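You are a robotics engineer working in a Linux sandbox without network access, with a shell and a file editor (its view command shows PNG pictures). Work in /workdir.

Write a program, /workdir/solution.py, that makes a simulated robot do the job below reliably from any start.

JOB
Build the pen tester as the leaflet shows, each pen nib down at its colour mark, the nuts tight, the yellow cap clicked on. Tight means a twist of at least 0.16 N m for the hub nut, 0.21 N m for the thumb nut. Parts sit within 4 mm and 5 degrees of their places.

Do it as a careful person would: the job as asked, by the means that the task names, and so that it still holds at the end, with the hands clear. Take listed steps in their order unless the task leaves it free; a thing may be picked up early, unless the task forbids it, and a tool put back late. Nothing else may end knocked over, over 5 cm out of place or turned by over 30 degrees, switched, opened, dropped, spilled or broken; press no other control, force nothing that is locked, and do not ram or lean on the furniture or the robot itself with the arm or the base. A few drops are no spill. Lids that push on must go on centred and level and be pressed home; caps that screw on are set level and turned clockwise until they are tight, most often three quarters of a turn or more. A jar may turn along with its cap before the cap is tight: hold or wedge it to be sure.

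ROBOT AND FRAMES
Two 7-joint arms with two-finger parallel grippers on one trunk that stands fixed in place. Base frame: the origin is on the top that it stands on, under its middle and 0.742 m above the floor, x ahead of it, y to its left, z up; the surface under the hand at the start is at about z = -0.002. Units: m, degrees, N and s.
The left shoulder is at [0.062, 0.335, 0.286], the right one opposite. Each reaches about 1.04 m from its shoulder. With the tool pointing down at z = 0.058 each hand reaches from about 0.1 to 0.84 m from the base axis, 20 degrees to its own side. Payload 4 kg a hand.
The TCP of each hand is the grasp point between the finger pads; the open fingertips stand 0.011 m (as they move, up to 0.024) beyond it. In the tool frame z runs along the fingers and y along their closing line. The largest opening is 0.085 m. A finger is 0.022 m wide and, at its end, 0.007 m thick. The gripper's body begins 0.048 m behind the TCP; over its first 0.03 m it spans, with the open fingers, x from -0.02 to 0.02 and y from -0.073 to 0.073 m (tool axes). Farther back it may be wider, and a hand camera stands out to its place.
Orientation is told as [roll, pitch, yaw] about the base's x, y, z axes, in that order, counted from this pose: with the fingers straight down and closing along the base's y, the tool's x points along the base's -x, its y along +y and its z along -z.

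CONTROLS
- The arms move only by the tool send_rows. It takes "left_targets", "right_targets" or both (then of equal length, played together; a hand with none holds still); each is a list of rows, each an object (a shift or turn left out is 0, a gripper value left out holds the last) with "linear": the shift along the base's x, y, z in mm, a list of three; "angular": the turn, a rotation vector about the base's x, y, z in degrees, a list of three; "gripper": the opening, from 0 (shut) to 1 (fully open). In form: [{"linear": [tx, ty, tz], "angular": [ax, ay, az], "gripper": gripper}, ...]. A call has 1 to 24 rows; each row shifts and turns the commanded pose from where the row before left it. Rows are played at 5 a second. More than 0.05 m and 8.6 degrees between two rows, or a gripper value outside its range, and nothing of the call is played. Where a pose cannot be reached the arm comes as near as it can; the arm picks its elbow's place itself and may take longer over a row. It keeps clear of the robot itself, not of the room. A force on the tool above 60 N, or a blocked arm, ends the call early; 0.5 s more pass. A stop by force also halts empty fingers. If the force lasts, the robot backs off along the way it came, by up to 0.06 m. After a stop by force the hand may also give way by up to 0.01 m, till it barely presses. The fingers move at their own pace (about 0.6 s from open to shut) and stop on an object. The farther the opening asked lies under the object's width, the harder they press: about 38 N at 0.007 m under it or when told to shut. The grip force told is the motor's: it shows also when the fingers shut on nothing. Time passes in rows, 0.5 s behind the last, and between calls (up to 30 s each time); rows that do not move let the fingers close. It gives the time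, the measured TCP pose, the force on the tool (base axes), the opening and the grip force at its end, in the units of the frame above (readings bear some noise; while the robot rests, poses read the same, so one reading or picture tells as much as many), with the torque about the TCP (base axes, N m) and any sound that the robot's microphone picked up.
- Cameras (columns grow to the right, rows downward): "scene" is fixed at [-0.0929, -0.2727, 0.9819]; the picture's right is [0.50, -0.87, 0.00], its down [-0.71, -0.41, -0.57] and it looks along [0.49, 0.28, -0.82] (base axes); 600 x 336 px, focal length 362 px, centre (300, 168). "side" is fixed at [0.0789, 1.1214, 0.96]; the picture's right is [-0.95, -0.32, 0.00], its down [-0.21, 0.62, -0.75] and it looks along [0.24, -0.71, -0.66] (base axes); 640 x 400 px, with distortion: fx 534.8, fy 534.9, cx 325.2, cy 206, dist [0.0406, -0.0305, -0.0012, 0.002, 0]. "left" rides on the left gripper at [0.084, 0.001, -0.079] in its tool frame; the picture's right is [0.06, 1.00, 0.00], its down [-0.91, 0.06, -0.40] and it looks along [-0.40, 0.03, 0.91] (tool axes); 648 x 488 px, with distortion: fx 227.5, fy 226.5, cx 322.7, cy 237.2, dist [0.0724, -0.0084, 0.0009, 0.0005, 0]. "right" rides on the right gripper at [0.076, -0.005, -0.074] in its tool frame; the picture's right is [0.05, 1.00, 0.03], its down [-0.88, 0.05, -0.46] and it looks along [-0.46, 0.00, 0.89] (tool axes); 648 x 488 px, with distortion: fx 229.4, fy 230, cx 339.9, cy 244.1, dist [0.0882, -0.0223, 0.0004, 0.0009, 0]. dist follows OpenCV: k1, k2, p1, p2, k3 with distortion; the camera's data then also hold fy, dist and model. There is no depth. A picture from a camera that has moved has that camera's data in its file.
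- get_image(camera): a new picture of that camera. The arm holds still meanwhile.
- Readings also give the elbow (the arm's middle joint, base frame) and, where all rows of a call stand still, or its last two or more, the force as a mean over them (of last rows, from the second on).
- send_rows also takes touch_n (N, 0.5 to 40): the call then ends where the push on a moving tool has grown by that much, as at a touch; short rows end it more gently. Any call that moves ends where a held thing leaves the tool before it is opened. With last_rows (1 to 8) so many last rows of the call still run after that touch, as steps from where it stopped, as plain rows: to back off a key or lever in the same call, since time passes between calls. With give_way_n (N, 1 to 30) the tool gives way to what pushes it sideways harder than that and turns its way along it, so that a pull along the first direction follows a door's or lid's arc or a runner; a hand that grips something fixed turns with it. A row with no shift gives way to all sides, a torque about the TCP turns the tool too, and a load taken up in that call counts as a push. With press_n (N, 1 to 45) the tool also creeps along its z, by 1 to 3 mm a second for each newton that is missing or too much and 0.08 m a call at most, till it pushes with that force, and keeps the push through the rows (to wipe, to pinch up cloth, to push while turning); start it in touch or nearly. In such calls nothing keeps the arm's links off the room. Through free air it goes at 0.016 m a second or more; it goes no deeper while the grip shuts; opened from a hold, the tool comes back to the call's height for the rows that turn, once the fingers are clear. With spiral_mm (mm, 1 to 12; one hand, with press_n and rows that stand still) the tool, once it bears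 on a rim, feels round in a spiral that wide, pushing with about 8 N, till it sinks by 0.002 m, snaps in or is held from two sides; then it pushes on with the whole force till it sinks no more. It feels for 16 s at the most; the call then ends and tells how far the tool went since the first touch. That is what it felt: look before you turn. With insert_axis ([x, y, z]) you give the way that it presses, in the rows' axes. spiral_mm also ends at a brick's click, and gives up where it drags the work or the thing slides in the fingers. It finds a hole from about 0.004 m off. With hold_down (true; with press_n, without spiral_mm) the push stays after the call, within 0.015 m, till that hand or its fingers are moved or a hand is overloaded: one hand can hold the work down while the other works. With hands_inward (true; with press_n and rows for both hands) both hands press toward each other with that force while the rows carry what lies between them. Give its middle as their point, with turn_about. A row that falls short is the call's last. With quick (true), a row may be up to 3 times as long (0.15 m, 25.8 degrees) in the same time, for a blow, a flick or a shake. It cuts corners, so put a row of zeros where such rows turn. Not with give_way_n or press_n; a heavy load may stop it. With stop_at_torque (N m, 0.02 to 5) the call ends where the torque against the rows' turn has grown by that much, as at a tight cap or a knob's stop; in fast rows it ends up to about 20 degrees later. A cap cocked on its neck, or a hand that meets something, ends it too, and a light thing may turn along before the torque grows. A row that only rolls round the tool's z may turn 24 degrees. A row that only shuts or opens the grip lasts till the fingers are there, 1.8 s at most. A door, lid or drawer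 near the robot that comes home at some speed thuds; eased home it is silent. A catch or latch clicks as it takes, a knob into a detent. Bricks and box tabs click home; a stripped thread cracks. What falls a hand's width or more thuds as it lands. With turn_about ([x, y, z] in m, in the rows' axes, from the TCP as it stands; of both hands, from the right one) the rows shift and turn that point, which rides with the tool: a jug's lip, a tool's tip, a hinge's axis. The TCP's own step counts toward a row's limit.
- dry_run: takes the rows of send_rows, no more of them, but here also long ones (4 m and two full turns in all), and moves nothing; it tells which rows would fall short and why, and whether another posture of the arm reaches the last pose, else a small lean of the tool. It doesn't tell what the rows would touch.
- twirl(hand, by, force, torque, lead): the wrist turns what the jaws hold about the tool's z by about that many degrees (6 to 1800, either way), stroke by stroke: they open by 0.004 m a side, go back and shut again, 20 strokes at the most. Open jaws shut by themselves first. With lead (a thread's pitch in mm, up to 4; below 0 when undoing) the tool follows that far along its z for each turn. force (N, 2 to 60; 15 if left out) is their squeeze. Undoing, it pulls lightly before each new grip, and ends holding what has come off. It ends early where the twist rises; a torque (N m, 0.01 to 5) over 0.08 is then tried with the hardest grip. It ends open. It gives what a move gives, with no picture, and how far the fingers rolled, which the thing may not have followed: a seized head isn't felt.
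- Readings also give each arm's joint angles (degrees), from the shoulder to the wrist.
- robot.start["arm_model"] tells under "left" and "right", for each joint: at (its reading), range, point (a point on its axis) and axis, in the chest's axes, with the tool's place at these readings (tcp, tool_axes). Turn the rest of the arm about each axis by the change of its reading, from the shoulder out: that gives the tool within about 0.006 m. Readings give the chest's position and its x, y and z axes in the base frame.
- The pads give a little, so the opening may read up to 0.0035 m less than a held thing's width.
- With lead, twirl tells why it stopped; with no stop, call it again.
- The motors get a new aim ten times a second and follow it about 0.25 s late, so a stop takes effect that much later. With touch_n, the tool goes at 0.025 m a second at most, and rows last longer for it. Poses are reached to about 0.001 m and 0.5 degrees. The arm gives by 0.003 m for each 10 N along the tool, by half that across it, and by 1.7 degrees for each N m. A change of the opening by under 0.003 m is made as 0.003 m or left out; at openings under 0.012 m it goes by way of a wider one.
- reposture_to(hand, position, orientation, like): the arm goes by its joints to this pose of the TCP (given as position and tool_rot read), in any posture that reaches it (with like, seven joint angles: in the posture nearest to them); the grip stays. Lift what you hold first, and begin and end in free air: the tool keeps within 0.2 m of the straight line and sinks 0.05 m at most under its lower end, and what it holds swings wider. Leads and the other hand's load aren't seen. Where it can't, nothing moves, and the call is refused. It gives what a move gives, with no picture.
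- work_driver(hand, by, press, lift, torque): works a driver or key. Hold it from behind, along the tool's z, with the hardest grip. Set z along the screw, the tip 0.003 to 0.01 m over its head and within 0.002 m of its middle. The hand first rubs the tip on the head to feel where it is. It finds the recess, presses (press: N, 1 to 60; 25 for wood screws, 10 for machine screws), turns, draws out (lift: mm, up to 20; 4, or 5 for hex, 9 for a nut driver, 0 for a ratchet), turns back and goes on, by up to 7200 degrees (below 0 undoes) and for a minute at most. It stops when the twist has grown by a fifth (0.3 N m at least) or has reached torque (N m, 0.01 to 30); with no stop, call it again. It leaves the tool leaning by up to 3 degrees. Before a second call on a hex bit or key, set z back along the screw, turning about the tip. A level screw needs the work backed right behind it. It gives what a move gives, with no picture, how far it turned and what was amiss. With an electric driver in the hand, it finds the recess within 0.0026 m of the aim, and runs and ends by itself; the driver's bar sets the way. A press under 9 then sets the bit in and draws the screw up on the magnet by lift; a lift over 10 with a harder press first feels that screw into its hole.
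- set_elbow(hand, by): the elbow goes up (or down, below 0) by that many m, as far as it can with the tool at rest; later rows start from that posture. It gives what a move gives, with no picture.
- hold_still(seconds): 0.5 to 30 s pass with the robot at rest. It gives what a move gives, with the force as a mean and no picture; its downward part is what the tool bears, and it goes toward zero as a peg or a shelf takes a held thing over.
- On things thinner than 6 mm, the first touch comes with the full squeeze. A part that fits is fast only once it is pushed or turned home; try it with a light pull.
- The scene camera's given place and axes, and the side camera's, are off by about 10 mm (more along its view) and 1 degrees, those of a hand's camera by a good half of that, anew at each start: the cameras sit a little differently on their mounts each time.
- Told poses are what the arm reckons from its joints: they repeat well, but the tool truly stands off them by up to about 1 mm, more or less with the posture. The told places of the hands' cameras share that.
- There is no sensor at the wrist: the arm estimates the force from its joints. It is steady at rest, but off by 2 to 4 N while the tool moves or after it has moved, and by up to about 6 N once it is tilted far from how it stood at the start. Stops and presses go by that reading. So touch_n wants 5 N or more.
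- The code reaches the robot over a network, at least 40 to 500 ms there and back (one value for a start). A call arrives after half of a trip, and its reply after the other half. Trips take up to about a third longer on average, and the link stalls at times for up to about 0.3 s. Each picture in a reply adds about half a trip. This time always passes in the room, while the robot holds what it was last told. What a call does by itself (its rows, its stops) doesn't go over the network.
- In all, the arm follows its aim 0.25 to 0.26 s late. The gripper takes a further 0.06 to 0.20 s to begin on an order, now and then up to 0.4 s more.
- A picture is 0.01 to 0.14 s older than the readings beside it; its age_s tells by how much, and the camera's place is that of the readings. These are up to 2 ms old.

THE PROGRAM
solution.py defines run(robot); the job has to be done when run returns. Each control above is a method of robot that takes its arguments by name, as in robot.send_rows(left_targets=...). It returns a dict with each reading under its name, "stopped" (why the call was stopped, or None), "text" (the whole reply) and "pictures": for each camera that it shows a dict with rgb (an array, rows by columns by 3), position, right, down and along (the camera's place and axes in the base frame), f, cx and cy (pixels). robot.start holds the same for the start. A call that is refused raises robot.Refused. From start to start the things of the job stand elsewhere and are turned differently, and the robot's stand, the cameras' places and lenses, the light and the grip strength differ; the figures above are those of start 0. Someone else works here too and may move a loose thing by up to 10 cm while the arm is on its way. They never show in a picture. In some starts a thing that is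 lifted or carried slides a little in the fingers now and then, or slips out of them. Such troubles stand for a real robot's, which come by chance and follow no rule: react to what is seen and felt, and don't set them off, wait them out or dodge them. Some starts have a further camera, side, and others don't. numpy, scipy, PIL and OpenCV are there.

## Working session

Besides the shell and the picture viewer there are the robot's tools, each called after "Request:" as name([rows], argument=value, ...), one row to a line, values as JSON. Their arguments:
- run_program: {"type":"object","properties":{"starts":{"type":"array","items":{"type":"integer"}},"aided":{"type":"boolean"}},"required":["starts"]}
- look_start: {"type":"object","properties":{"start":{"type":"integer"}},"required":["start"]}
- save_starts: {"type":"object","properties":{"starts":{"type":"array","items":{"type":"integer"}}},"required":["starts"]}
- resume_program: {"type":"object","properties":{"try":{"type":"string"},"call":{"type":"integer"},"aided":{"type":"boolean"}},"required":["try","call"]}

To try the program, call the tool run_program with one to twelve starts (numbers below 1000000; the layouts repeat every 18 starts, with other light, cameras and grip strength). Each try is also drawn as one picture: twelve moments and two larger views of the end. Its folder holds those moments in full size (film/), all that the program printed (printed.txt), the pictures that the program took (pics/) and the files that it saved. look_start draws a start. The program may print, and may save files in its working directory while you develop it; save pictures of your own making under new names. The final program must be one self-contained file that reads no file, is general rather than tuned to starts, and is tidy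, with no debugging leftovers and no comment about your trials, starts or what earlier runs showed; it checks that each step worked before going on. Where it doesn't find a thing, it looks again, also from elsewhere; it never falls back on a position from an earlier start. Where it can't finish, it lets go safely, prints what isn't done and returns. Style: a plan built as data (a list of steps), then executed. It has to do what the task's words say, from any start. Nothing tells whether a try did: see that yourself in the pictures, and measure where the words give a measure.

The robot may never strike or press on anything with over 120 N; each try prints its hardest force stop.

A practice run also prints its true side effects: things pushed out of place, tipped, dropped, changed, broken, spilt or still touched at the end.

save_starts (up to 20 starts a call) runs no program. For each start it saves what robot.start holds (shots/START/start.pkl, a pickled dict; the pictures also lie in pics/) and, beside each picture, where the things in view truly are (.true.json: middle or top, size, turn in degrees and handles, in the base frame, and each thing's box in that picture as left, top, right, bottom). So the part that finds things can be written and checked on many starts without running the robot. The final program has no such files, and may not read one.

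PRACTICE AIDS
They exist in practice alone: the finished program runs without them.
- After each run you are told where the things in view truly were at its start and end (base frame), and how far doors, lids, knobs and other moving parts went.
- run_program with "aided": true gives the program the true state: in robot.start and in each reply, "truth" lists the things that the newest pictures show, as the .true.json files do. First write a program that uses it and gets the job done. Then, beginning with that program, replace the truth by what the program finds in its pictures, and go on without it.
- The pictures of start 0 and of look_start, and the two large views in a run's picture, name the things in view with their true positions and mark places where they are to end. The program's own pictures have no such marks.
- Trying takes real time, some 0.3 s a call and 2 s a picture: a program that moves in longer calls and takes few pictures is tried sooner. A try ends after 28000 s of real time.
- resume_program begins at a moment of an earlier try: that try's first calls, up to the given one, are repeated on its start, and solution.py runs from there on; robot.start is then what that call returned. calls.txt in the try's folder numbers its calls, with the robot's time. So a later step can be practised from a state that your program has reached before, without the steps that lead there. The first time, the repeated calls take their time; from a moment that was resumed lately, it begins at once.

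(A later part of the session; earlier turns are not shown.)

```bash
cd /workdir && cat src/40_bench.py src/45_search.py src/50_crew.py
```

```text
# ---------------------------------------------------------------------------
# The workplace
# ---------------------------------------------------------------------------

def largest_patch(mask, least_width):
    mask = cv2.morphologyEx(mask.astype(np.uint8), cv2.MORPH_OPEN,
                            cv2.getStructuringElement(cv2.MORPH_ELLIPSE, (least_width, least_width)))
    count, labels, sizes, _ = cv2.connectedComponentsWithStats(mask)
    return labels == (1 + sizes[1:, cv2.CC_STAT_AREA].argmax() if count > 1 else 1)


def like_table(tones):
    return (np.abs(tones[..., 1]) < 0.1) & (np.abs(tones[..., 2] - 0.05) < 0.14) & (tones[..., 0] != 0)


class Bench:
    """What is known of the table, the tester's base, the leaflet and the parts."""

    def __init__(self, views):
        spots = calibrate(views)
        balance(views)
        self.find_base(views)
        self.leaflet = self.find_leaflet(views, spots)
        if (self.leaflet[0].centre - self.origin) @ self.axes[:, 1] < 0:
            self.axes = self.axes @ turned(180)
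        self.table = self.find_table(views)
        self.rack, self.missing, self.loose, self.built, self.places, self.seat = [], [], [], {}, {}, None

    def at(self, x, y, z=0.0):
        """A point given in the kit's nominal measures from the middle of the base's top."""
        return self.origin + self.axes @ [x, y, z] * self.scale

    @property
    def level(self):
        return self.origin[2] - BASE_SIZE[2] * self.scale

    def find_base(self, views):
        grid = Grid((0.35, 0), (0.5, 0.9), 0.004)
        blueness = -grid.tones(views, BASE_SIZE[2])[..., 1:].sum(-1)
        cells = grid.cells(BASE_SIZE[2])[largest_patch(blueness > 0.75 * cv2.blur(blueness, (31, 31)).max(), 17)]
        (x, y), (length, width), yaw = cv2.minAreaRect(cells[:, :2].astype(np.float32))
        guess = [x, y, BASE_SIZE[2] - 0.005, yaw + 90 * (length < width), (length + width + 0.006) / BASE_SIZE[:2].sum()]
        found, quality = fit_outline(views, lambda p, eye: rectangle(p[:3], turned(p[3]), *BASE_SIZE[:2] * p[4]),
                                     guess, [0.005, 0.005, 0.005, 2, 0.02], (5, 3, 2, 1.5))
        if quality < 0.2 or abs(found[4] - 1) > 0.15:
            raise Setback("the tester's base was not found")
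        self.origin, self.axes, self.scale = found[:3], turned(found[3]), found[4]

    def measure_base(self, views, height=None):
        """Take the base's exact place and size from close pictures of its pins and, if known, its top's height."""
        def pins(p):
            return {place: Part("shaft" if place == "shaft" else "stud", p[4], p[:3] + turned(p[3]) @ pin * p[4])
                    for place, pin in PINS.items()}

        def rim(p, eye):
            return rectangle(p[:3], turned(p[3]), *BASE_SIZE[:2] * p[4])

        def tips(p, eye):
            return joined(edges for pin in pins(p).values() for edges in (pin.face(), pin.sides(eye)))

        found = [*self.origin[:2], height or self.origin[2], bearing(self.axes[:, 0]), self.scale]
        spread = [0.002, 0.002, 1e-6 if height else 0.003, 0.5, 0.01]
        for outline in (rim, tips):
            found, quality = fit_outline(views, outline, found, spread, (4, 3, 2, 1.5, 1))
        print('   base quality', quality)  # DEV
        if quality < 0.25:
            raise Setback("the pins on the base were not found")
        self.origin, self.axes, self.scale, self.places = found[:3], turned(found[3]), found[4], pins(found)
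        self.table.centre[2] = self.level - self.table.half[2]

    def find_leaflet(self, views, spots):
        """The leaflet with its stand, from the sloping plane that its printed spots lie in."""
        spots = spots[spots[:, 2] > self.level + 0.02]
        if len(spots) < 20:
            raise Setback("the leaflet was not found")
        a, b, c = np.random.default_rng(0).choice(spots, (3, 300))
        normals = unit(np.cross(b - a, c - a))
        near = np.abs(np.einsum("pij,pj->pi", spots - a[:, None], normals)) < 0.004
        spots = spots[near[np.argmax(near.sum(1) * (np.abs(np.abs(normals[:, 2]) - 0.5) < 0.35))]]
        middle = np.median(spots, 0)
        normal = np.linalg.svd(spots - spots.mean(0), full_matrices=False)[2][2]
        normal *= np.sign(normal[2])
        middle += normal * ((spots.mean(0) - middle) @ normal)
        across = unit(np.cross(UP, normal))
        axes = np.column_stack([across, np.cross(normal, across), normal])
        foot = middle - axes[:, 1] * (middle[2] - self.level) / axes[2, 1]
        offsets = np.arange(-0.5, 0.5, 0.004)
        strip = foot + offsets[:, None, None] * across + np.linspace(0.01, 0.05, 6)[:, None] * axes[:, 1]
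        votes = sum((view.shows(strip) * (1 - 2 * like_table(view.tones(strip)))).sum(1) for view in views)
        total = np.cumsum(np.where(votes > 0, 1, -4))
        half = len(offsets) // 2
        left, right = offsets[total[:half].argmin()], offsets[half + total[half:].argmax()] + 0.004
        length = (right - left) / math.sqrt(2) + 0.01
        if not 0.2 < length < 0.45:
            raise Setback("the leaflet's outline is unclear")
        return [Solid(foot + axes @ [(left + right) / 2, length / 2, -depth * length / 2],
                      ((right - left) / 2, share * length / 2, depth * length / 2), 0, axes)
                for share, depth in ((1.0, 0.2), (0.75, 0.5), (0.4, 0.85))]

    def find_table(self, views):
        grid = Grid(self.origin, (1.2, 0.8), 0.005, self.axes)
        bare = largest_patch(like_table(grid.tones(views, self.level)), 5)
        ends = [np.flatnonzero(bare.sum(axis) > 0.2 * bare.sum(axis).max())[[0, -1]] for axis in (0, 1)]
        low, high = grid.points(*ends, self.level - 0.5)
        return Solid((low + high) / 2, (high - low) @ self.axes / 2 + 0.5 * UP, 0, self.axes)

    def find_rack(self):
        pens = [part.top for part in self.loose if part.kind == "pen" and not part.lies]
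        if len(pens) == 3 and not self.rack:
            centre = [*np.mean(pens, 0)[:2], self.level]
            self.rack = [Solid(centre, self.scale * np.array(half), 0, self.axes) for half in RACK_HALVES]

    def base(self):
        return Solid(self.at(0, 0, -BASE_SIZE[2] / 2), BASE_SIZE * self.scale / 2, 0, self.axes)

    def pins(self):
        return [Solid.rod(self.at(x, y), self.at(x, y, z), 0.0034 * self.scale) for x, y, z in PINS.values()]

    def fixtures(self):
        """All that stays where it is. Walls are taken to stand behind the table and near its ends."""
        (length, depth, _), centre = self.table.half, self.table.centre
        walls = [Solid(centre + self.axes @ place, (1, 1, 2), 0, self.axes)
                 for place in ((0, depth + 1.005, 0), (length + 1.2, 0, 0), (-length - 1.2, 0, 0))]
        lugs = Solid(self.at(0, 0, -BASE_SIZE[2]), (BASE_SIZE[0] * self.scale / 2 + 0.024, 0.012, 0.007), 0, self.axes)
        return [*walls, self.base(), lugs, *self.pins(), *self.leaflet, *self.rack, *stand_solids()]

    def solids(self, *left_out):
        return self.fixtures() + [solid for part in (*self.loose, *self.built.values())
                                  if not any(map(part.same, left_out)) for solid in part.solids()]

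    def mouth(self, place):
        """The uppermost thing at a place of the tester, on which the next part there is centred."""
        return max([self.places[place], *(part for (at, _), part in self.built.items() if at == place)],
                   key=lambda part: part.top[2])

    def rise(self, part):
        """How far the part has to go up to be clear of what it sits on or in."""
        tops = [solid.ceiling for solid in self.solids(part) if solid.distance(part.core()).min() < 0]
        return max([part.lowest, *tops]) - part.lowest + HOVER

    def rests(self, part, leans, near):
        """Ways to set the part down at roomy places of the table, not far from a point."""
        solids, cells, rests = self.solids(part), self.free_cells(0.03), []
        room = np.min([solid.distance(cells) for solid in solids] + [-0.6 * self.table.distance(cells - 0.5 * UP)], 0)
        merit = np.minimum(room, 0.1) * (cells[:, 0] > 0.1) - 0.1 * np.linalg.norm(cells - near, axis=1)
        for _ in range(10):
            cell = cells[merit.argmax()]
            merit[np.linalg.norm(cells - cell, axis=1) < 0.12] = -1
            rests += [part.resting(np.array([*cell[:2], self.level]), yaw, lean) for lean in leans
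                      for yaw in range(0, 360, 30 if lean % 180 or part.kind == "bridge" else 360)]
        return [rest for rest in rests if clearance(rest.balls()[:, :3], rest.balls()[:, 3], solids) > 0.015]

    def supports(self, part):
        """The level faces on which the part may come to rest."""
        studs = Solid(self.at(0, 0, PINS["left stud"][2]) - 0.001 * UP, (0.13, 0.025, 0.001), 0, self.axes)
        wide = [other for other in (*self.loose, *self.built.values()) if other.kind in ("plate", "bridge")]
        return [self.table, self.base(), *(other.solids()[-1] for other in wide)] + [studs] * (part.kind == "bridge")

    def take(self, part):
        self.loose = [other for other in self.loose if not other.same(part)]

    def accept(self, part, place):
        """Enter the part as fitted if it sits at the seat that is to be filled."""
        off, proud = part.top - self.seat.top, part.shape.proud
        if part.fallen or np.hypot(*off[:2]) > 0.005 + 2 * part.shape.sway or not -0.005 - proud < off[2] < 0.0035:
            return False
        self.take(part)
        self.built[place, part.kind], self.seat = part if proud else part.moved(-off * UP), None
        return True

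    def lose(self, part):
        """Note that the part is no longer where it was thought to be."""
        self.take(part)
        self.missing.append(part)

    def ground(self, height=0.0):
        return Solid((0, 0, self.level + height - 1), (3, 3, 1))

    def free_cells(self, step=0.04):
        """Places on the table that no fixture covers and that an arm may reach."""
        cells = Grid(self.table.centre, self.table.half[:2], step, self.axes).cells(self.level + 0.015).reshape(-1, 3)
        reach = np.min([np.linalg.norm((cells - shoulder)[:, :2], axis=1) for shoulder in SHOULDER.values()], 0)
        return cells[(self.table.distance(cells - 0.1 * UP) < -0.01) & (reach < 0.82)
                     & (np.min([solid.distance(cells) for solid in self.fixtures()], 0) > 0.012)]
# ---------------------------------------------------------------------------
# Finding parts in pictures
# ---------------------------------------------------------------------------

def sightings(views, model, lean, level):
    """Places where one of the pictures may show the model resting at that lean on that level, best first."""
    first = model.resting(level * UP, 0, lean)
    reach = BRIDGE_LENGTH / 2 if model.kind == "bridge" else first.lies * max(model.height / 2, 0.015)
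    shapes = [model.resting(level * UP, yaw, lean) for yaw in np.linspace(0, 360, 1 + int(1400 * reach), endpoint=False)]
    z = first.middle[2] if first.lies else level + model.height
    outlines = [shape.in_sight((z + 0.3) * UP, shape.lies) for shape in shapes]
    found = []
    for view in views:
        half = np.clip(0.38, 1.1 * (view.eye[2] - z), 1.8 * (view.eye[2] - z))
        if half < 0.05:
            continue
        grid = Grid(view.eye, (half, half), half / (127 if reach > 0.03 else 255))
        edges = grid.edges(view, z)
        scores = np.array([grid.matches(edges, *outline) for outline in outlines])
        best = scores.max(0)
        for row, column in np.argwhere((best == cv2.dilate(best, np.ones((15, 15)))) & (best > 0.17)):
            shape = shapes[scores[:, row, column].argmax()]
            found.append((best[row, column], shape.moved(grid.points(column, row, 0.0)), view))
    scores, places = np.array([item[0] for item in found]), np.array([item[1].middle for item in found])

    def backing(item):
        return item[0] + np.sort(scores[np.linalg.norm(places - item[1].middle, axis=1) < 0.004])[-2:].sum()

    return [item[1:] for item in sorted(found, key=backing, reverse=True)[:1000]]


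def confirmed(sighted, views, support, solids, most=24):
    """The sightings on the support that hold up in further pictures, as (likeness, part)."""
    tried, found = [], []
    for part, view in sighted:
        if (len(tried) == most or any(np.linalg.norm(part.top - top) < 0.005 for top in tried)
                or support.distance(np.array([*part.middle[:2], support.centre[2]])) > 0
                or not part.has_room(solids) or part.likeness([view]) < 0.15):
            continue
        tried.append(part.top)
        best = part.best_views(views, solids)
        if len(best) > 1:
            turn = 0.1 * (part.lies or part.kind == "bridge")
            for way_up in [part] + [part.flipped()] * (part.lies and len(part.sections) == 1 and not part.reversible):
                way_up = way_up.fitted(best, [0.002, 0.002, 0.0002, 0, 0, turn], solids=solids)
                found.append((way_up.likeness(best, solids), way_up))
        else:
            found.append((min(SURE, 0.7 * part.likeness(best, solids)), part))
    return found


def on_its_pin(seat, rise, views, solids):
    """The part at its seat or caught up to `rise` over it, as (likeness, part)."""
    low, best = -seat.shape.proud - 0.002, seat.best_views(views, solids)
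    if len(best) < 2:
        return []
    aside = 0.002 + seat.shape.sway
    part = seat.moved((rise + low) / 2 * UP).nudged(best, (aside, aside, (rise - low) / 2), solids=solids)
    return [(part.likeness(best, solids), part)]


def find_parts(bench, views, fallen):
    """Enter the missing parts that the pictures show, standing or `fallen` as well. Returns the doubtful ones."""
    solids, found = bench.solids(), []
    for model in {part.name: part for part in bench.missing}.values():
        if model.kind == "pen":
            found += confirmed(sightings(views, model, 0, bench.level + RACK_FLOOR * bench.scale), views,
                               bench.table, [solid for solid in solids if solid not in bench.rack])
        for support, lean in itertools.product(bench.supports(model) if fallen else [bench.table], model.leans(fallen)):
            found += confirmed(sightings(views, model, lean, support.ceiling), views, support, solids)
        if bench.seat and bench.seat.name == model.name:
            found += on_its_pin(bench.seat, bench.rise(bench.seat) - HOVER, views, solids)
    entered, doubtful = [], []
    for likeness, part in sorted(found, key=lambda item: -item[0] * (0.85 if item[1].fallen else 1)):
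        wanted = [model for model in bench.missing if model.name == part.name]
        if likeness > 0.25: print('   cand', part.name, round(likeness, 2), part.middle, round(part.lean), bool(wanted), part.has_room(entered))  # DEV
        if likeness > SURE / 2 and wanted and part.has_room(entered):
            entered += part.solids()
            if likeness > SURE:
                bench.missing.remove(min(wanted, key=lambda model: np.linalg.norm(model.top - part.top)))
            (bench.loose if likeness > SURE else doubtful).append(part)
    bench.find_rack()
    return doubtful
# ---------------------------------------------------------------------------
# Both arms at the bench: getting about and looking
# ---------------------------------------------------------------------------

def effort(hand, start, poses):
    """Roughly the seconds that the arm needs to get to each pose."""
    return np.abs(posture(hand, poses)[0] - posture(hand, start)[0]).max(-1) / 40


class Crew:
    """The two arms. One works while the other waits out of its way."""

    def __init__(self, robot):
        self.arms = sorted((Arm(robot, hand) for hand in SIDE), key=lambda arm: SIDE[arm.hand] * arm.pose[1])
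        self.active, self.bench, self.headroom, self.tries = None, None, 0.0, 0

    def variety(self, shape):
        """Random extra costs, by which a repeated step is done in another way."""
        return np.random.default_rng(self.tries).uniform(0, min(self.tries, 3), shape)

    def other(self, arm):
        return self.arms[arm is self.arms[0]]

    def body(self, arm):
        elbow, wrist = arm.read("elbow"), backed(arm.pose, WRIST_TO_TCP)[:3]
        return [Solid.rod(SHOULDER[arm.hand], elbow, 0.065), Solid.rod(elbow, wrist, 0.07),
                Solid.rod(backed(arm.pose, 0.37)[:3], backed(arm.pose, -0.03)[:3], 0.11)]

    def room(self, *left_out):
        """What an arm keeps away from; the headroom is left over the whole table for parts that are not yet found."""
        return self.bench.solids(*left_out) + [self.bench.ground(self.headroom)]

    def use(self, arm):
        """Make room for this arm by drawing the other one back to its own side."""
        idle = self.other(arm)
        if self.active is not arm:
            twist = np.clip(to_polar(idle.hand, idle.pose)[3], -100, 100)
            rests = from_polar(idle.hand, [(SIDE[idle.hand] * out, radius, 0.37, turn, 0)
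                                           for out in (75, 100, 50, 125, 25, 0, -20)
                                           for turn in (twist, 0) for radius in (0.25, 0.22)])
            self.travel(idle, rests[self.gaps(idle, rests, idle.balls(), self.room()) > 0.045])
        self.active = arm

    def gaps(self, arm, poses, balls, solids):
        """The clearance at each pose, or -1 where the joints cannot take it."""
        gaps = np.full(len(poses), -1.0)
        able = posture(arm.hand, poses)[3] > 0
        if able.any():
            gaps[able] = clearance(*arm_balls(arm.hand, poses[able], balls), [*solids, waiting_arm(self.other(arm).hand)])
        return gaps

    def travel(self, arm, goals, opening=None):
        """Go to the first of these poses that has a clear route."""
        body = self.body(self.other(arm))
        solids = self.room() + body
        balls = arm.balls() if opening is None else np.concatenate([arm.balls(), hand_balls(opening)])
        free = (goal for goal in goals if clearance(*arm_balls(arm.hand, goal, balls), body)[0] > 0)
        ways = [Way(arm.hand, arm.pose, goal, balls, solids) for goal in itertools.islice(free, 6)]
        level = min if arm.held else max
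        for route in itertools.chain((way.plain(level(way.ends[:, 2])) for way in ways),
                                     (way.winding() for way in ways[:2])):
            if route is not None:
                return arm.follow(route, solids, opening)
        raise Setback("there is no clear way for the arm")

    def send_either(self, poses, costs, opening):
        """Bring whichever arm suits best to one of the poses, which have a cost for both arms or for each."""
        costs = costs + [np.where(self.gaps(arm, poses, arm.balls(), self.room()) > 0.035,
                                  effort(arm.hand, arm.pose, poses) + 6 * (arm is not self.active), np.inf)
                         for arm in self.arms]
        best = costs.min(1).argmin()
        if np.isinf(costs[best].min()):
            raise Setback("no hand gets to that place")
        self.use(self.arms[best])
        order = np.argsort(costs[best])[:np.isfinite(costs[best]).sum()]
        self.travel(self.active, poses[order[::3]], opening)
        return self.active

    def look_round(self, station):
        """Pictures from high up near the robot, while each hand turns and nods on the spot."""
        def pose(arm, twist, tilt):
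            centre = station * np.array([1, SIDE[arm.hand], 1])
            return pose_for(centre, [0, 0, -0.15], wrap(bearing(centre - SHOULDER[arm.hand]) + 180 + twist), tilt)

        views, ends, self.active = [], {}, None
        for arm in self.arms:
            if arm.pose[2] < 0.35:
                arm.line(shifted(arm.pose, (0.36 - arm.pose[2]) * UP), 0.03)
            twist = to_polar(arm.hand, arm.pose)[3]
            ends[arm] = math.copysign(140, twist)
            stops = np.array([to_polar(arm.hand, on) for on in np.linspace(arm.pose, pose(arm, ends[arm], 0), 5)])
            stops[:, 3] = np.linspace(twist, ends[arm], 5)
            arm.follow(swing(arm.hand, stops), [])
        for arm in self.arms:
            views.append(arm.picture())
            for twist, tilt in zip(np.linspace(ends[arm], -ends[arm], 7)[1:], (24, -12, 24, -12, 24, 0)):
                arm.follow(swing(arm.hand, [to_polar(arm.hand, p) for p in (arm.pose, pose(arm, twist, tilt))]), [])
                views.append(arm.picture())
        return views

    def look_at(self, point, distance, side=UP, earlier=()):
        """A picture of the point from about that far and that side, from elsewhere than the earlier views."""
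        yaws, tilts = (a.ravel() for a in np.meshgrid(np.arange(0, 360, 15), (-30, -15, 0, 15, 30, 45)))
        poses = np.concatenate([pose_for(point, CAMERA + far * distance * turned(0, off)[:, 2], yaws, tilts)
                                for off in (5, -15) for far in (1.0, 1.3)])
        eyes = poses[:, :3] + tool_axes(poses) @ CAMERA
        cost = 8 * np.linalg.norm(unit(eyes - point) - unit(side), axis=1) + 20 * np.linalg.norm(eyes - point, axis=1)
        for view in earlier:
            cost += 20 * np.maximum(0, 0.5 - np.linalg.norm(eyes - view.eye, axis=1) / distance)
        cost += 20 * hidden(eyes, point, [s for s in self.bench.solids() if s.distance(point) > 0.002])
        return self.send_either(poses, cost, FULL_OPENING).picture()

    def peek(self, arm, pose, part, opening=None):
        """A picture of the part from nearly above, with the hand near the pose and turned as it is there."""
        shifts = np.array(list(itertools.product(np.arange(0, 0.21, 0.02), (0, -0.03, 0.03, -0.07, 0.07),
                                                 (0.005, 0.03, 0.06, 0.1))))
        poses = np.concatenate([shifted(np.tile([*pose[:4], tilt], (len(shifts), 1)), shifts @ turned(pose[3]).T)
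                                for tilt in (pose[4], pose[4] / 3)])
        axes, points = tool_axes(poses), part.spots()
        eyes, in_tool = poses[:, :3] + axes @ CAMERA, (points - poses[:, None, :3]) @ axes
        in_hand = [Solid((0, 0, -0.03), (0.014, 0.07, 0.056)), *(arm.held.solids(0.005) if arm.held else ())]
        unseen = (hidden(eyes[:, None], points, self.bench.solids(part)) | hidden(CAMERA, in_tool, in_hand)
                  | (unit(in_tool - CAMERA) @ turned(0, -25)[:, 2] < 0.78))
        gaps = self.gaps(arm, poses, hand_balls(opening) if opening else arm.balls(), self.room())
        cost = (3 * unseen.mean(1) + np.linalg.norm(unit(eyes - part.middle) - UP, axis=1)
                + 4 * np.linalg.norm(poses[:, :3] - pose[:3], axis=1) + 0.01 * np.abs(poses[:, 4] - pose[4])
                + 0.003 / np.maximum(gaps, 0.001))
        self.travel(arm, poses[gaps > 0.002][np.argsort(cost[gaps > 0.002])], opening)
        return arm.picture()

    def tour(self, cells, distance, earlier=()):
        """Pictures that show each of the cells from close by, and from elsewhere than the earlier ones."""
        views = []
        while len(cells):
            arm = self.active or self.arms[1]
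            crowd = (np.linalg.norm(cells[:, None] - cells, axis=-1) < 0.5 * distance).sum(1)
            far = np.linalg.norm((cells - arm.pose[:3])[:, :2], axis=1) + (SIDE[arm.hand] * cells[:, 1] < 0)
            target = cells[np.argmax(crowd / (0.2 + far) ** 3)]
            seen = np.linalg.norm(cells - target, axis=1) < 0.25 * distance
            with contextlib.suppress(Setback):
                view = self.look_at(target, distance, earlier=[*earlier, *views])
                views.append(view)
                seen |= (view.shows(cells) & ~hidden(view.eye, cells, self.bench.solids())
                         & (np.linalg.norm(cells - view.eye, axis=1) < 1.4 * distance))
            cells = cells[~seen]
        return views
```

```bash
cd /workdir && cat src/55_handling.py src/60_builder.py src/70_plan.py
```

```text
# ---------------------------------------------------------------------------
# Picking parts up and putting them down
# ---------------------------------------------------------------------------

# A part goes from `start` to `goal` in one grip; `first` and `last` number the hand's poses there.
Move = namedtuple("Move", "arm grip start first goal last")


class Handler(Crew):
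    """The crew at work on single parts."""

    move = None

    def strain(self, arm, part, poses, width):
        """How awkward it is to grip or release the part at each pose; infinite where it cannot be done."""
        stations = np.array([poses, backed(poses, APPROACH / 2), backed(poses, APPROACH),
                             shifted(poses, self.bench.rise(part) * UP)])
        slack = posture(arm.hand, stations)[3].min(0)
        able, strain = (slack > 0) & (np.abs(poses[:, 4] - 15) < 61), np.full(len(poses), np.inf)
        if able.any():
            centres, radii = arm_balls(arm.hand, stations[:, able].reshape(-1, 5), hand_balls(width + PLAY))
            fingers, solids = radii < 0.007, [*self.room(part), waiting_arm(self.other(arm).hand)]
            floor = part.lowest + 0.0015 if part.fallen else part.top[2] - part.shape.grip * part.scale
            higher = [solid for solid in solids if solid.ceiling > floor]
            gaps = np.minimum(clearance(centres[:, fingers], radii[fingers], higher, 0.02) * 2,
                              clearance(centres[:, ~fingers], radii[~fingers], solids + part.solids(), 0.04))
            gaps = gaps.reshape(len(stations), -1).min(0)
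            strain[able] = np.where(gaps > 0.002, 0.08 / np.maximum(gaps, 0.002) + 30 / (slack[able] + 3)
                                    + 0.3 * np.abs(poses[able, 4]), np.inf)
        return strain

    def strains(self, part, grips):
        """For each grip, the strain on each arm at each of its poses."""
        strains = []
        for width, alike in itertools.groupby(grips, lambda grip: grip.width):
            poses = [part.hand_poses(grip) for grip in alike]
            strain = np.array([self.strain(arm, part, np.concatenate(poses), width) for arm in self.arms])
            strains += np.split(strain, np.cumsum([len(some) for some in poses])[:-1], axis=1)
        return strains

    def next_move(self, part, seat):
        """The first move of the easiest way to the seat, which may lead over the table for a new grip."""
        starts = [part, part.flipped()] if part.reversible and part.lies else [part]
        cost, move = self.easiest_way(starts, [seat])
        if cost > 60:
            leans = [lean for lean in part.leans(part.fallen or part.kind == "pen") if lean < 180]
            cost, move = self.easiest_way(starts, [seat, *self.bench.rests(part, leans, (part.top + seat.top) / 2)])
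        print('   move total', round(cost, 1))  # DEV
        return move

    def easiest_way(self, starts, goals):
        """The cost and the first move of the best way from one of the starts to the first goal, by the others."""
        grips = goals[0].grips()
        strains = [self.strains(stop, grips) for stop in (*goals, *starts)]
        for strain, grip in zip(strains[0], grips):
            strain[:, 180 - grip.lean > 2400 * grip.shape.grip] = np.inf
        least = np.array([[strain.min(1, initial=np.inf) for strain in row] for row in strains])
        hops = least[:, None] + least[:len(goals)] + [20 + 2 * (arm is not self.active) for arm in self.arms]
        to_go = np.array([0.0] + [np.inf] * (len(goals) - 1))
        for _ in range(3):
            to_go = np.minimum(to_go, (hops[:len(goals)].min((2, 3)) + to_go).min(1))
        totals = hops[len(goals):] + to_go[:, None, None] + self.variety(hops.shape[1:])
        if totals.min() == np.inf:
            return np.inf, None
        start, goal, way, hand = np.unravel_index(totals.argmin(), totals.shape)
        arm, grip = self.arms[hand], grips[way]
        taking, leaving = starts[start].hand_poses(grip)[:, None], goals[goal].hand_poses(grip)
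        cost = strains[len(goals) + start][way][hand, :, None] + strains[goal][way][hand]
        cost += 0.3 * (effort(arm.hand, arm.pose, taking) + effort(arm.hand, taking, leaving)) + self.variety(cost.shape)
        first, last = np.unravel_index(cost.argmin(), cost.shape)
        return totals.min(), Move(arm, grip, starts[start], first, goals[goal], last)

    def locate(self, part, views, reach, rise=0.0, least=0.22):
        """The part as close pictures show it, up to `reach` aside and `rise` higher or lower; None if they don't."""
        solids, turn = self.bench.solids(part), 0.05 * (part.lies or part.kind == "bridge")
        seen = part.nudged(views, (reach, reach, rise), solids=solids)
        seen = seen.fitted(views, [0.001, 0.001, rise / 4, 0, 0, turn], solids=solids, reaches=(2, 1.5, 1))
        print('   locate', part.name, (1000 * (seen.top - part.top)).round(1), round(seen.likeness(views, solids), 2))  # DEV
        NOTES.append(('locate', REC.n, part, seen, [v.n for v in views]))  # DEV
        return seen if seen.likeness(views, solids) > least else None

    def pick(self, move):
        arm, grip, bench, self.move = move.arm, move.grip, self.bench, move
        self.use(arm)
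        above = backed(move.start.hand_poses(grip)[move.first], APPROACH)
        part = self.locate(move.start, [self.peek(arm, above, move.start, grip.width + PLAY)], 0.005)
        if part:
            bench.take(move.start)
            bench.loose.append(part)
            self.travel(arm, [backed(part.hand_poses(grip)[move.first], APPROACH)])
        still = part and self.locate(part, [arm.picture()], 0.002, least=0.11)
        if not still or np.linalg.norm(still.middle - part.middle) > 0.003:
            bench.lose(part or move.start)
            raise Setback(f"the {grip.name} is no longer where it was")
        arm.line(part.hand_poses(grip)[move.first], 0.005, touch_n=10)
        if np.linalg.norm(arm.to_tool(part).middle - grip.middle) < 0.004:
            arm.set_opening(0.0)
        if not arm.spans(grip.width):
            bench.lose(part)
            arm.let_go(grip.width)
            raise Setback(f"the fingers did not get hold of the {part.name}")
        bench.take(part)
        arm.held = arm.to_tool(part).moved([0, -arm.to_tool(part).middle[1], 0])
        if not arm.line(shifted(arm.pose, bench.rise(part) * UP), 0.01):
            raise Setback(f"the {part.name} did not come up")

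    def follow_grip(self, arm, view):
        """Take note of how the held part has moved in the fingers."""
        part = arm.to_room(arm.held)
        NOTES.append(('grip', REC.n, part, part, [view.n]))  # DEV
        if part.sunk(view): print('   SLID', round(1000 * part.sunk(view), 1))  # DEV
        part = part.moved(-part.sunk(view) * UP)
        arm.held = arm.to_tool(part.swung(view) if part.kind == "pen" else part)
        print('   grip', true_slide(arm))  # DEV

    def put(self, arm, goal, number, mouth=None):
        """Lower the held part to the goal, centred on the mouth that it goes onto or into, and leave it."""
        def pose(height, aside=0.0):
            return shifted(goal.hand_poses(arm.held)[number], height * UP + aside)

        def short():
            return arm.to_room(arm.held).middle[2] - goal.middle[2]

        def lower(height, aside=0.0):
            near = pose(rise - 0.009, aside)
            arm.glide(pose(rise - 0.007, aside), 0.004)
            arm.play(np.concatenate([straight(arm.pose, near, 0.002), straight(near, pose(height, aside), 0.004)]),
                     touch_n=8)
            print('   short', round(1000 * short(), 1))  # DEV

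        rise = self.bench.rise(goal)
        if mouth:
            view = self.peek(arm, pose(rise), mouth)
            goal = goal.moved((self.locate(mouth, [view], 0.003 + mouth.shape.sway) or mouth).top - mouth.top)
            self.follow_grip(arm, view)
        self.travel(arm, [pose(rise)])
        self.follow_grip(arm, arm.picture())
        if mouth and mouth.shape.sway:
            # Rubbing round on a pen would turn the plate under it, so the part is dabbed on.
            for shift in (0.0, *(0.0015 * heading(np.array([0, 180, 90, 270])))):
                lower(0.001, shift)
                if short() < 0.006:
                    break
                arm.glide(pose(rise, shift))
        else:
            lower(-0.002)
            if mouth and short() > np.clip((rise - HOVER) / 2, 0.0015, 0.004):
                arm.press(10, spiral_mm=4)
                print('   short', round(1000 * short(), 1))  # DEV
        if short() > np.clip((rise - HOVER) / 2, 0.0035, 0.008):
            arm.line(pose(short()))
            arm.glide(pose(rise + 0.005), 0.005)
            raise Setback(f"the {goal.name} did not go down to its place")
        arm.let_go(arm.held.width)
        return goal

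    def set_aside(self, arm):
        """Put the held part down on the table, or else back where it was taken."""
        part = arm.to_room(arm.held)
        arm.line(shifted(arm.pose, self.bench.rise(part) * UP), 0.01)
        options = [(1e9, self.move.start, self.move.first)]
        for rest in self.bench.rests(part, part.leans(self.move.start.fallen), part.middle):
            strain = self.strain(arm, rest, rest.hand_poses(arm.held), arm.held.width)
            options += [(cost + 20 * np.linalg.norm(rest.top - part.top), rest, n) for n, cost in enumerate(strain)]
        _, rest, number = min(options, key=lambda option: option[0])
        self.bench.loose.append(self.put(arm, rest, number))
# ---------------------------------------------------------------------------
# The steps of the job
# ---------------------------------------------------------------------------

class Builder(Handler):
    """Each step ends with a check and raises Setback if it did not work."""

    def survey(self):
        """Find the bench, the base and all the parts."""
        views = self.look_round(np.array([0.29, 0.17, 0.51]) + 0.01 * self.variety(3))
        bench = self.bench = Bench(views)
        self.headroom, close = 0.16, []
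        views += self.tour(bench.free_cells(), 0.33)
        for x, y, _ in sorted(PINS.values()):
            close.append(self.look_at(bench.at(x, y, 0.1), 0.17, earlier=close))
        calibrate(views + close)
        bench.measure_base(close)
        print('   base0', bench.origin, bearing(bench.axes[:, 0]), bench.scale)  # DEV
        bench.measure_base(close, self.feel_base())
        print('   base', bench.origin, bearing(bench.axes[:, 0]), bench.scale, bench.level, [arm.camera_fix for arm in self.arms])  # DEV
        bench.missing = [Part(step.part, bench.scale, bench.origin) for step in PLAN if step.action == "fit"]
        find_parts(bench, views + close, False)
        self.search(views + close, [(0, 0.33), (np.inf, 0.3), (np.inf, 0.24)])

    def feel_base(self):
        """The height of the base's top, from a touch with the closed fingertips."""
        poses = np.concatenate([pose_for(self.bench.at(x, 0, 0.012), tip_depth(0) * UP, np.arange(0, 360, 15))
                                for x in (-0.05, 0.05)])
        gaps = np.array([self.gaps(arm, poses, hand_balls(0), self.bench.solids()) for arm in self.arms])
        arm = self.send_either(shifted(poses, 0.17 * UP), np.where(gaps > 0.01, 0, np.inf), 0.0)
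        above = arm.pose
        arm.line(shifted(above, -0.17 * UP), 0.025)
        arm.line(shifted(above, -0.186 * UP), 0.004, touch_n=6)
        arm.press(6)
        height = arm.position[2] - tip_depth(0)
        arm.glide(above, 0.025)
        if abs(height - self.bench.origin[2]) > 0.006:
            raise Setback("the base was not felt where it was seen")
        return height

    def search(self, views, rounds):
        """Look for the missing parts in rounds of (how far about their last places, from what distance)."""
        bench = self.bench
        tester = Grid(bench.origin, BASE_SIZE[:2] / 2, 0.03, bench.axes).cells(bench.origin[2] + 0.025)
        for reach, distance in itertools.takewhile(lambda _: bench.missing, rounds):
            self.headroom = max(part.height for part in bench.missing) + 0.01
            cells = np.concatenate([bench.free_cells(), tester.reshape(-1, 3)])
            away = np.min([np.linalg.norm((cells - part.top)[:, :2], axis=1) for part in bench.missing], 0)
            for _ in range(1 if reach == np.inf else 2):
                views += self.tour(cells[away < reach], distance, views)
            for doubtful in find_parts(bench, views, True)[:len(bench.missing) + 2]:
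                if any(part.name == doubtful.name for part in bench.missing):
                    print('   DOUBT', doubtful.name)  # DEV
                    close = self.tour(doubtful.middle[None], 0.17, views)
                    close += self.tour(doubtful.middle[None], 0.17, views + close)
                    find_parts(bench, close, True)
                    views += close
        self.headroom = 0.0

    def recover(self):
        """After a setback: empty the hands and find what has gone astray."""
        for arm in self.arms:
            if arm.held and arm.spans(arm.held.width):
                self.set_aside(arm)
            elif arm.held:
                self.bench.missing.append(arm.to_room(arm.held))
                arm.let_go(arm.held.width)
        if self.bench and self.bench.missing:
            self.search([], [(0.1, 0.24), (0.25, 0.28), (np.inf, 0.33), (np.inf, 0.27)])

    def fit(self, name, place):
        """Bring a part to its place on the tester."""
        bench, mouth = self.bench, self.bench.mouth(place)
        seat = Part(name, bench.scale, [*mouth.top[:2], bench.origin[2]], bench.axes)
        seat = bench.seat = seat.moved((seat.shape.seat * bench.scale + seat.shape.proud) * UP)
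        for _ in range(5):
            parts = sorted((part for part in bench.loose if part.name == name),
                           key=lambda part: bench.base().distance(part.middle))
            if any(bench.accept(part, place) for part in parts):
                return
            move = next(filter(None, (self.next_move(part, seat) for part in parts)), None)
            if not move:
                raise Setback(f"no hand can get at the {name}" if parts else f"the {name} was not found")
            print('   MOVE', move.arm.hand, move.start.hand_poses(move.grip)[move.first], round(move.start.lean), move.goal.hand_poses(move.grip)[move.last], round(move.goal.lean))  # DEV
            self.pick(move)
            placed = self.put(move.arm, move.goal, move.last, mouth if move.goal is seat else None)
            bench.loose.append(placed)
            if move.goal is seat:
                seen = self.look_after(move.arm, placed, 0.0035 + seat.shape.sway, 0.004 + seat.shape.proud)
                if not seen:
                    bench.lose(placed)
                    raise Setback(f"the {name} does not sit at its place")
                bench.loose[-1] = seen
        raise Setback(f"the {name} did not get to its place")

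    def look_after(self, arm, part, reach, rise):
        """The part that the hand has just left, as it is seen from two sides; None if it is not there."""
        views = [arm.picture()]
        with contextlib.suppress(Setback):
            views.append(self.peek(arm, arm.pose, part))
        return self.locate(part, views, reach, rise)

    def over(self, part, wanted):
        """Bring a hand over a fitted part, with room to twist by up to `wanted` degrees.

        Returns the hand, the part as it is seen from there and the yaws that the hand can go through.
        """
        held, twists, options = part.by_sides(0), np.arange(-120.0, 121.0, 10.0), []
        for arm in self.arms:
            yaws = bearing(part.top - SHOULDER[arm.hand]) + 180 + twists
            poses = pose_for(part.top, held.top, yaws)
            strain = self.strain(arm, part, poses, held.width)
            widest = 1.7 * elbow_room(arm.hand, poses, self.room()) / ELBOW_STRAY
            options += [(strain[a:b + 1].max() + 10 * max(1, wanted / (yaws[b] - yaws[a])) + 2 * (arm is not self.active)
                         + abs(wrap((yaws[a] + yaws[b]) / 2 - arm.pose[3])) / 200, arm, yaws[a:b + 1])
                        for a, b in itertools.combinations(range(len(yaws)), 2) if yaws[b] - yaws[a] < widest]
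        cost, arm, yaws = min(options, key=lambda option: option[0])
        if cost == np.inf:
            raise Setback(f"no hand can get at the {part.name}")
        self.use(arm)
        view = self.peek(arm, pose_for(part.top + APPROACH * UP, held.top, yaws.mean()), part, 2 * part.radius + PLAY)
        part = self.locate(part, [view], 0.003) or part
        self.travel(arm, [pose_for(part.top + APPROACH * UP, held.top, yaws.mean())])
        arm.raise_elbow(self.room(), 0.02)
        return arm, self.locate(part, [view, arm.picture()], 0.002, part.shape.proud) or part, yaws

    def check_home(self, arm, part, place):
        """Look whether a nut or the cap has gone all the way down."""
        home = part.moved((self.bench.at(0, 0, part.shape.seat) - part.top) * UP)
        seen = self.look_after(arm, home, 0.002, part.shape.proud + 0.001)
        if seen and abs(seen.top[2] - home.top[2]) < 0.0025:
            self.bench.built[place, part.kind] = home
        else:
            raise Setback(f"the {part.name} is not all the way down")

    def click(self, name, place):
        """Press on the cap with the closed fingertips, harder and harder till it is heard or felt to snap."""
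        def snapped():
            return any("snap" in sound for either in self.arms for sound in either.heard)

        arm, cap, yaws = self.over(self.bench.built[place, name], 10)
        above, heights = arm.pose, []
        arm.set_opening(0.0)
        arm.line(pose_for(cap.top - 0.002 * UP, [0, 0, tip_depth(0)], yaws.mean()), 0.004, touch_n=6)
        for force in (6, 18, 27, 36, 45):
            arm.press(force)
            heights.append(arm.position[2])
            if snapped():
                break
        arm.glide(above)
        arm.set_opening(2 * cap.radius + PLAY)
        print('   cap', (1000 * (np.array(heights) - heights[0])).round(1))  # DEV
        if not snapped() and np.ptp(heights) < 0.0012 and self.tries < 2:
            raise Setback("the cap did not click")
        self.check_home(arm, cap, place)

    def tighten(self, name, place):
        """Run a nut down its thread stroke by stroke, then twist it till it resists well over the asked torque."""
        arm, nut, yaws = self.over(self.bench.built[place, name], 240)
        width, yaw = 2 * nut.radius, yaws.mean()
        if not arm.line(pose_for(nut.top, nut.by_sides(0).top, yaw), 0.005, touch_n=10):
            arm.line(shifted(arm.pose, 0.002 * UP))
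        lowest = arm.pose[2] + self.bench.at(0, 0, nut.shape.seat)[2] - nut.top[2]

        def twist(to, pitch=0.0):
            nonlocal yaw
            end = [*nut.top[:2], max(lowest, arm.pose[2] + pitch * (to - yaw) / 360), to, 0]
            poses, yaw = np.linspace([*arm.pose[:3], yaw, 0], end, math.ceil(abs(to - yaw) / 10 - 0.01) + 1), to
            if not arm.play(poses[1:]):
                raise Setback(f"the hand was stopped while it turned the {name}")

        def holds_fast():
            """Whether the torque gets high, or the nut stands while its corners work the hardest grip apart."""
            arm.set_opening(0.0)
            torques, openings = [0.0, 0.0], [arm.opening]
            while yaw > max(yaws[0], yaws[-1] - 60) and sorted(torques)[-2] < AMPLE_TORQUE:
                twist(yaw - 3)
                torques.append(arm.read("moment")[2])
                openings.append(arm.opening)
            return sorted(torques)[-2] >= (TIGHT_TORQUE[name] if np.ptp(openings) > 0.00045 else AMPLE_TORQUE)

        try:
            for _ in range(math.ceil((3 + (arm.pose[2] - lowest) / THREAD_PITCH) * 360 / np.ptp(yaws))):
                twist(yaws[-1])
                arm.set_opening(width - 0.0045)
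                if not arm.spans(width):
                    raise Setback(f"the fingers did not get hold of the {name}")
                if arm.pose[2] < lowest + 0.0002 and holds_fast():
                    break
                twist(yaws[0], pitch=THREAD_PITCH)
                arm.set_opening(width + 0.008)
            else:
                raise Setback(f"the {name} did not get tight")
        finally:
            arm.let_go(width)
        self.check_home(arm, nut, place)

    def read_marks(self):
        """Read from the side of the bridge which hole is marked for which pen."""
        bench, bridge = self.bench, self.bench.built["spindle", "bridge"]
        holes = [Part("hole", bench.scale, bridge.top + x * bench.scale * bridge.axes[:, 0]) for x, _ in BRIDGE_HOLES[1:4]]
        front = -bridge.radius * bridge.axes[:, 1] - bridge.height / 2 * UP
        patch = np.array(list(itertools.product(np.linspace(-0.006, 0.006, 5), [0], (-0.002, 0, 0.002)))) @ bridge.axes.T
        side = UP - 1.3 * bridge.axes[:, 1] + 0.1 * self.variety(3)
        view = self.look_at(bridge.top + front, 0.17, side)
        shares = np.array([[(colour_is(view.tones(hole.top + front + patch), colour)
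                             & view.shows(hole.top + front + patch)).mean() for hole in holes] for colour in PEN_COLOURS])
        order = max(itertools.permutations(range(3)), key=lambda order: shares[range(3), order].sum())
        print('   marks', shares.round(2).tolist(), [view.tones(hole.top + front + patch).mean(0).round(2) for hole in holes])  # DEV
        if (shares[range(3), order] > 0.25).sum() < 2:
            raise Setback("the colour marks could not be read")
        bench.places.update({f"{colour} mark": holes[n] for colour, n in zip(PEN_COLOURS, order)})

    def withdraw(self):
        """Take both hands away from the work."""
        for arm in self.arms:
            if arm.held:
                self.recover()
        if self.active:
            self.use(self.other(self.active))

    def carry_out(self, step):
        """Try a step till its check passes. False if it never does."""
        for self.tries in range(8):
            try:
                print('=====', step, 'try', self.tries, 'call', REC.n)  # DEV
                checkpoint(self, step)  # DEV
                if self.tries >= 3 or self.tries and "not found" in LAST[-1]: raise KeyError("gave up")  # DEV
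                if self.tries:
                    self.recover()
                getattr(self, step.action)(*filter(None, step[1:]))
                return True
            except Setback as setback:
                print(f"{describe(step)}: {setback}")
                tell(f"#{REC.n} {describe(step)}: {setback}")  # DEV
        return False
# ---------------------------------------------------------------------------
# The plan, in the leaflet's order
# ---------------------------------------------------------------------------

Step = namedtuple("Step", "action part place", defaults=(None, None))
STUDS = ("left stud", "right stud")
PLAN = [
    Step("survey"),
    Step("fit", "bearing", "spindle"),
    Step("fit", "wheel", "shaft"),
    Step("fit", "plate", "spindle"),
    Step("fit", "cap", "shaft"),
    Step("click", "cap", "shaft"),
    Step("fit", "hub nut", "spindle"),
    Step("tighten", "hub nut", "spindle"),
    *(Step("fit", "pillar", stud) for stud in STUDS),
    Step("fit", "bridge", "spindle"),
    *(Step(action, "thumb nut", stud) for stud in STUDS for action in ("fit", "tighten")),
    Step("read_marks"),
    *(Step("fit", "bush", f"{colour} mark") for colour in PEN_COLOURS),
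    *(Step("fit", f"{colour} pen", f"{colour} mark") for colour in PEN_COLOURS),
    *(Step("fit", "weight", f"{colour} mark") for colour in PEN_COLOURS),
    Step("withdraw"),
]


def describe(step):
    return " ".join(filter(None, (step.action.replace("_", " "), step.part, step.place and f"at the {step.place}")))


def run(robot):
    builder = Builder(robot)
    builder, first = restore(builder)  # DEV
    for number, step in enumerate(PLAN):
        if number < first: continue  # DEV
        if not builder.carry_out(step):
            builder.carry_out(PLAN[-1])
            print("Not done: " + "; ".join(map(describe, PLAN[number:-1] or [step])))
            return
    print("The pen tester is built.")
    tell("BUILT")  # DEV
```

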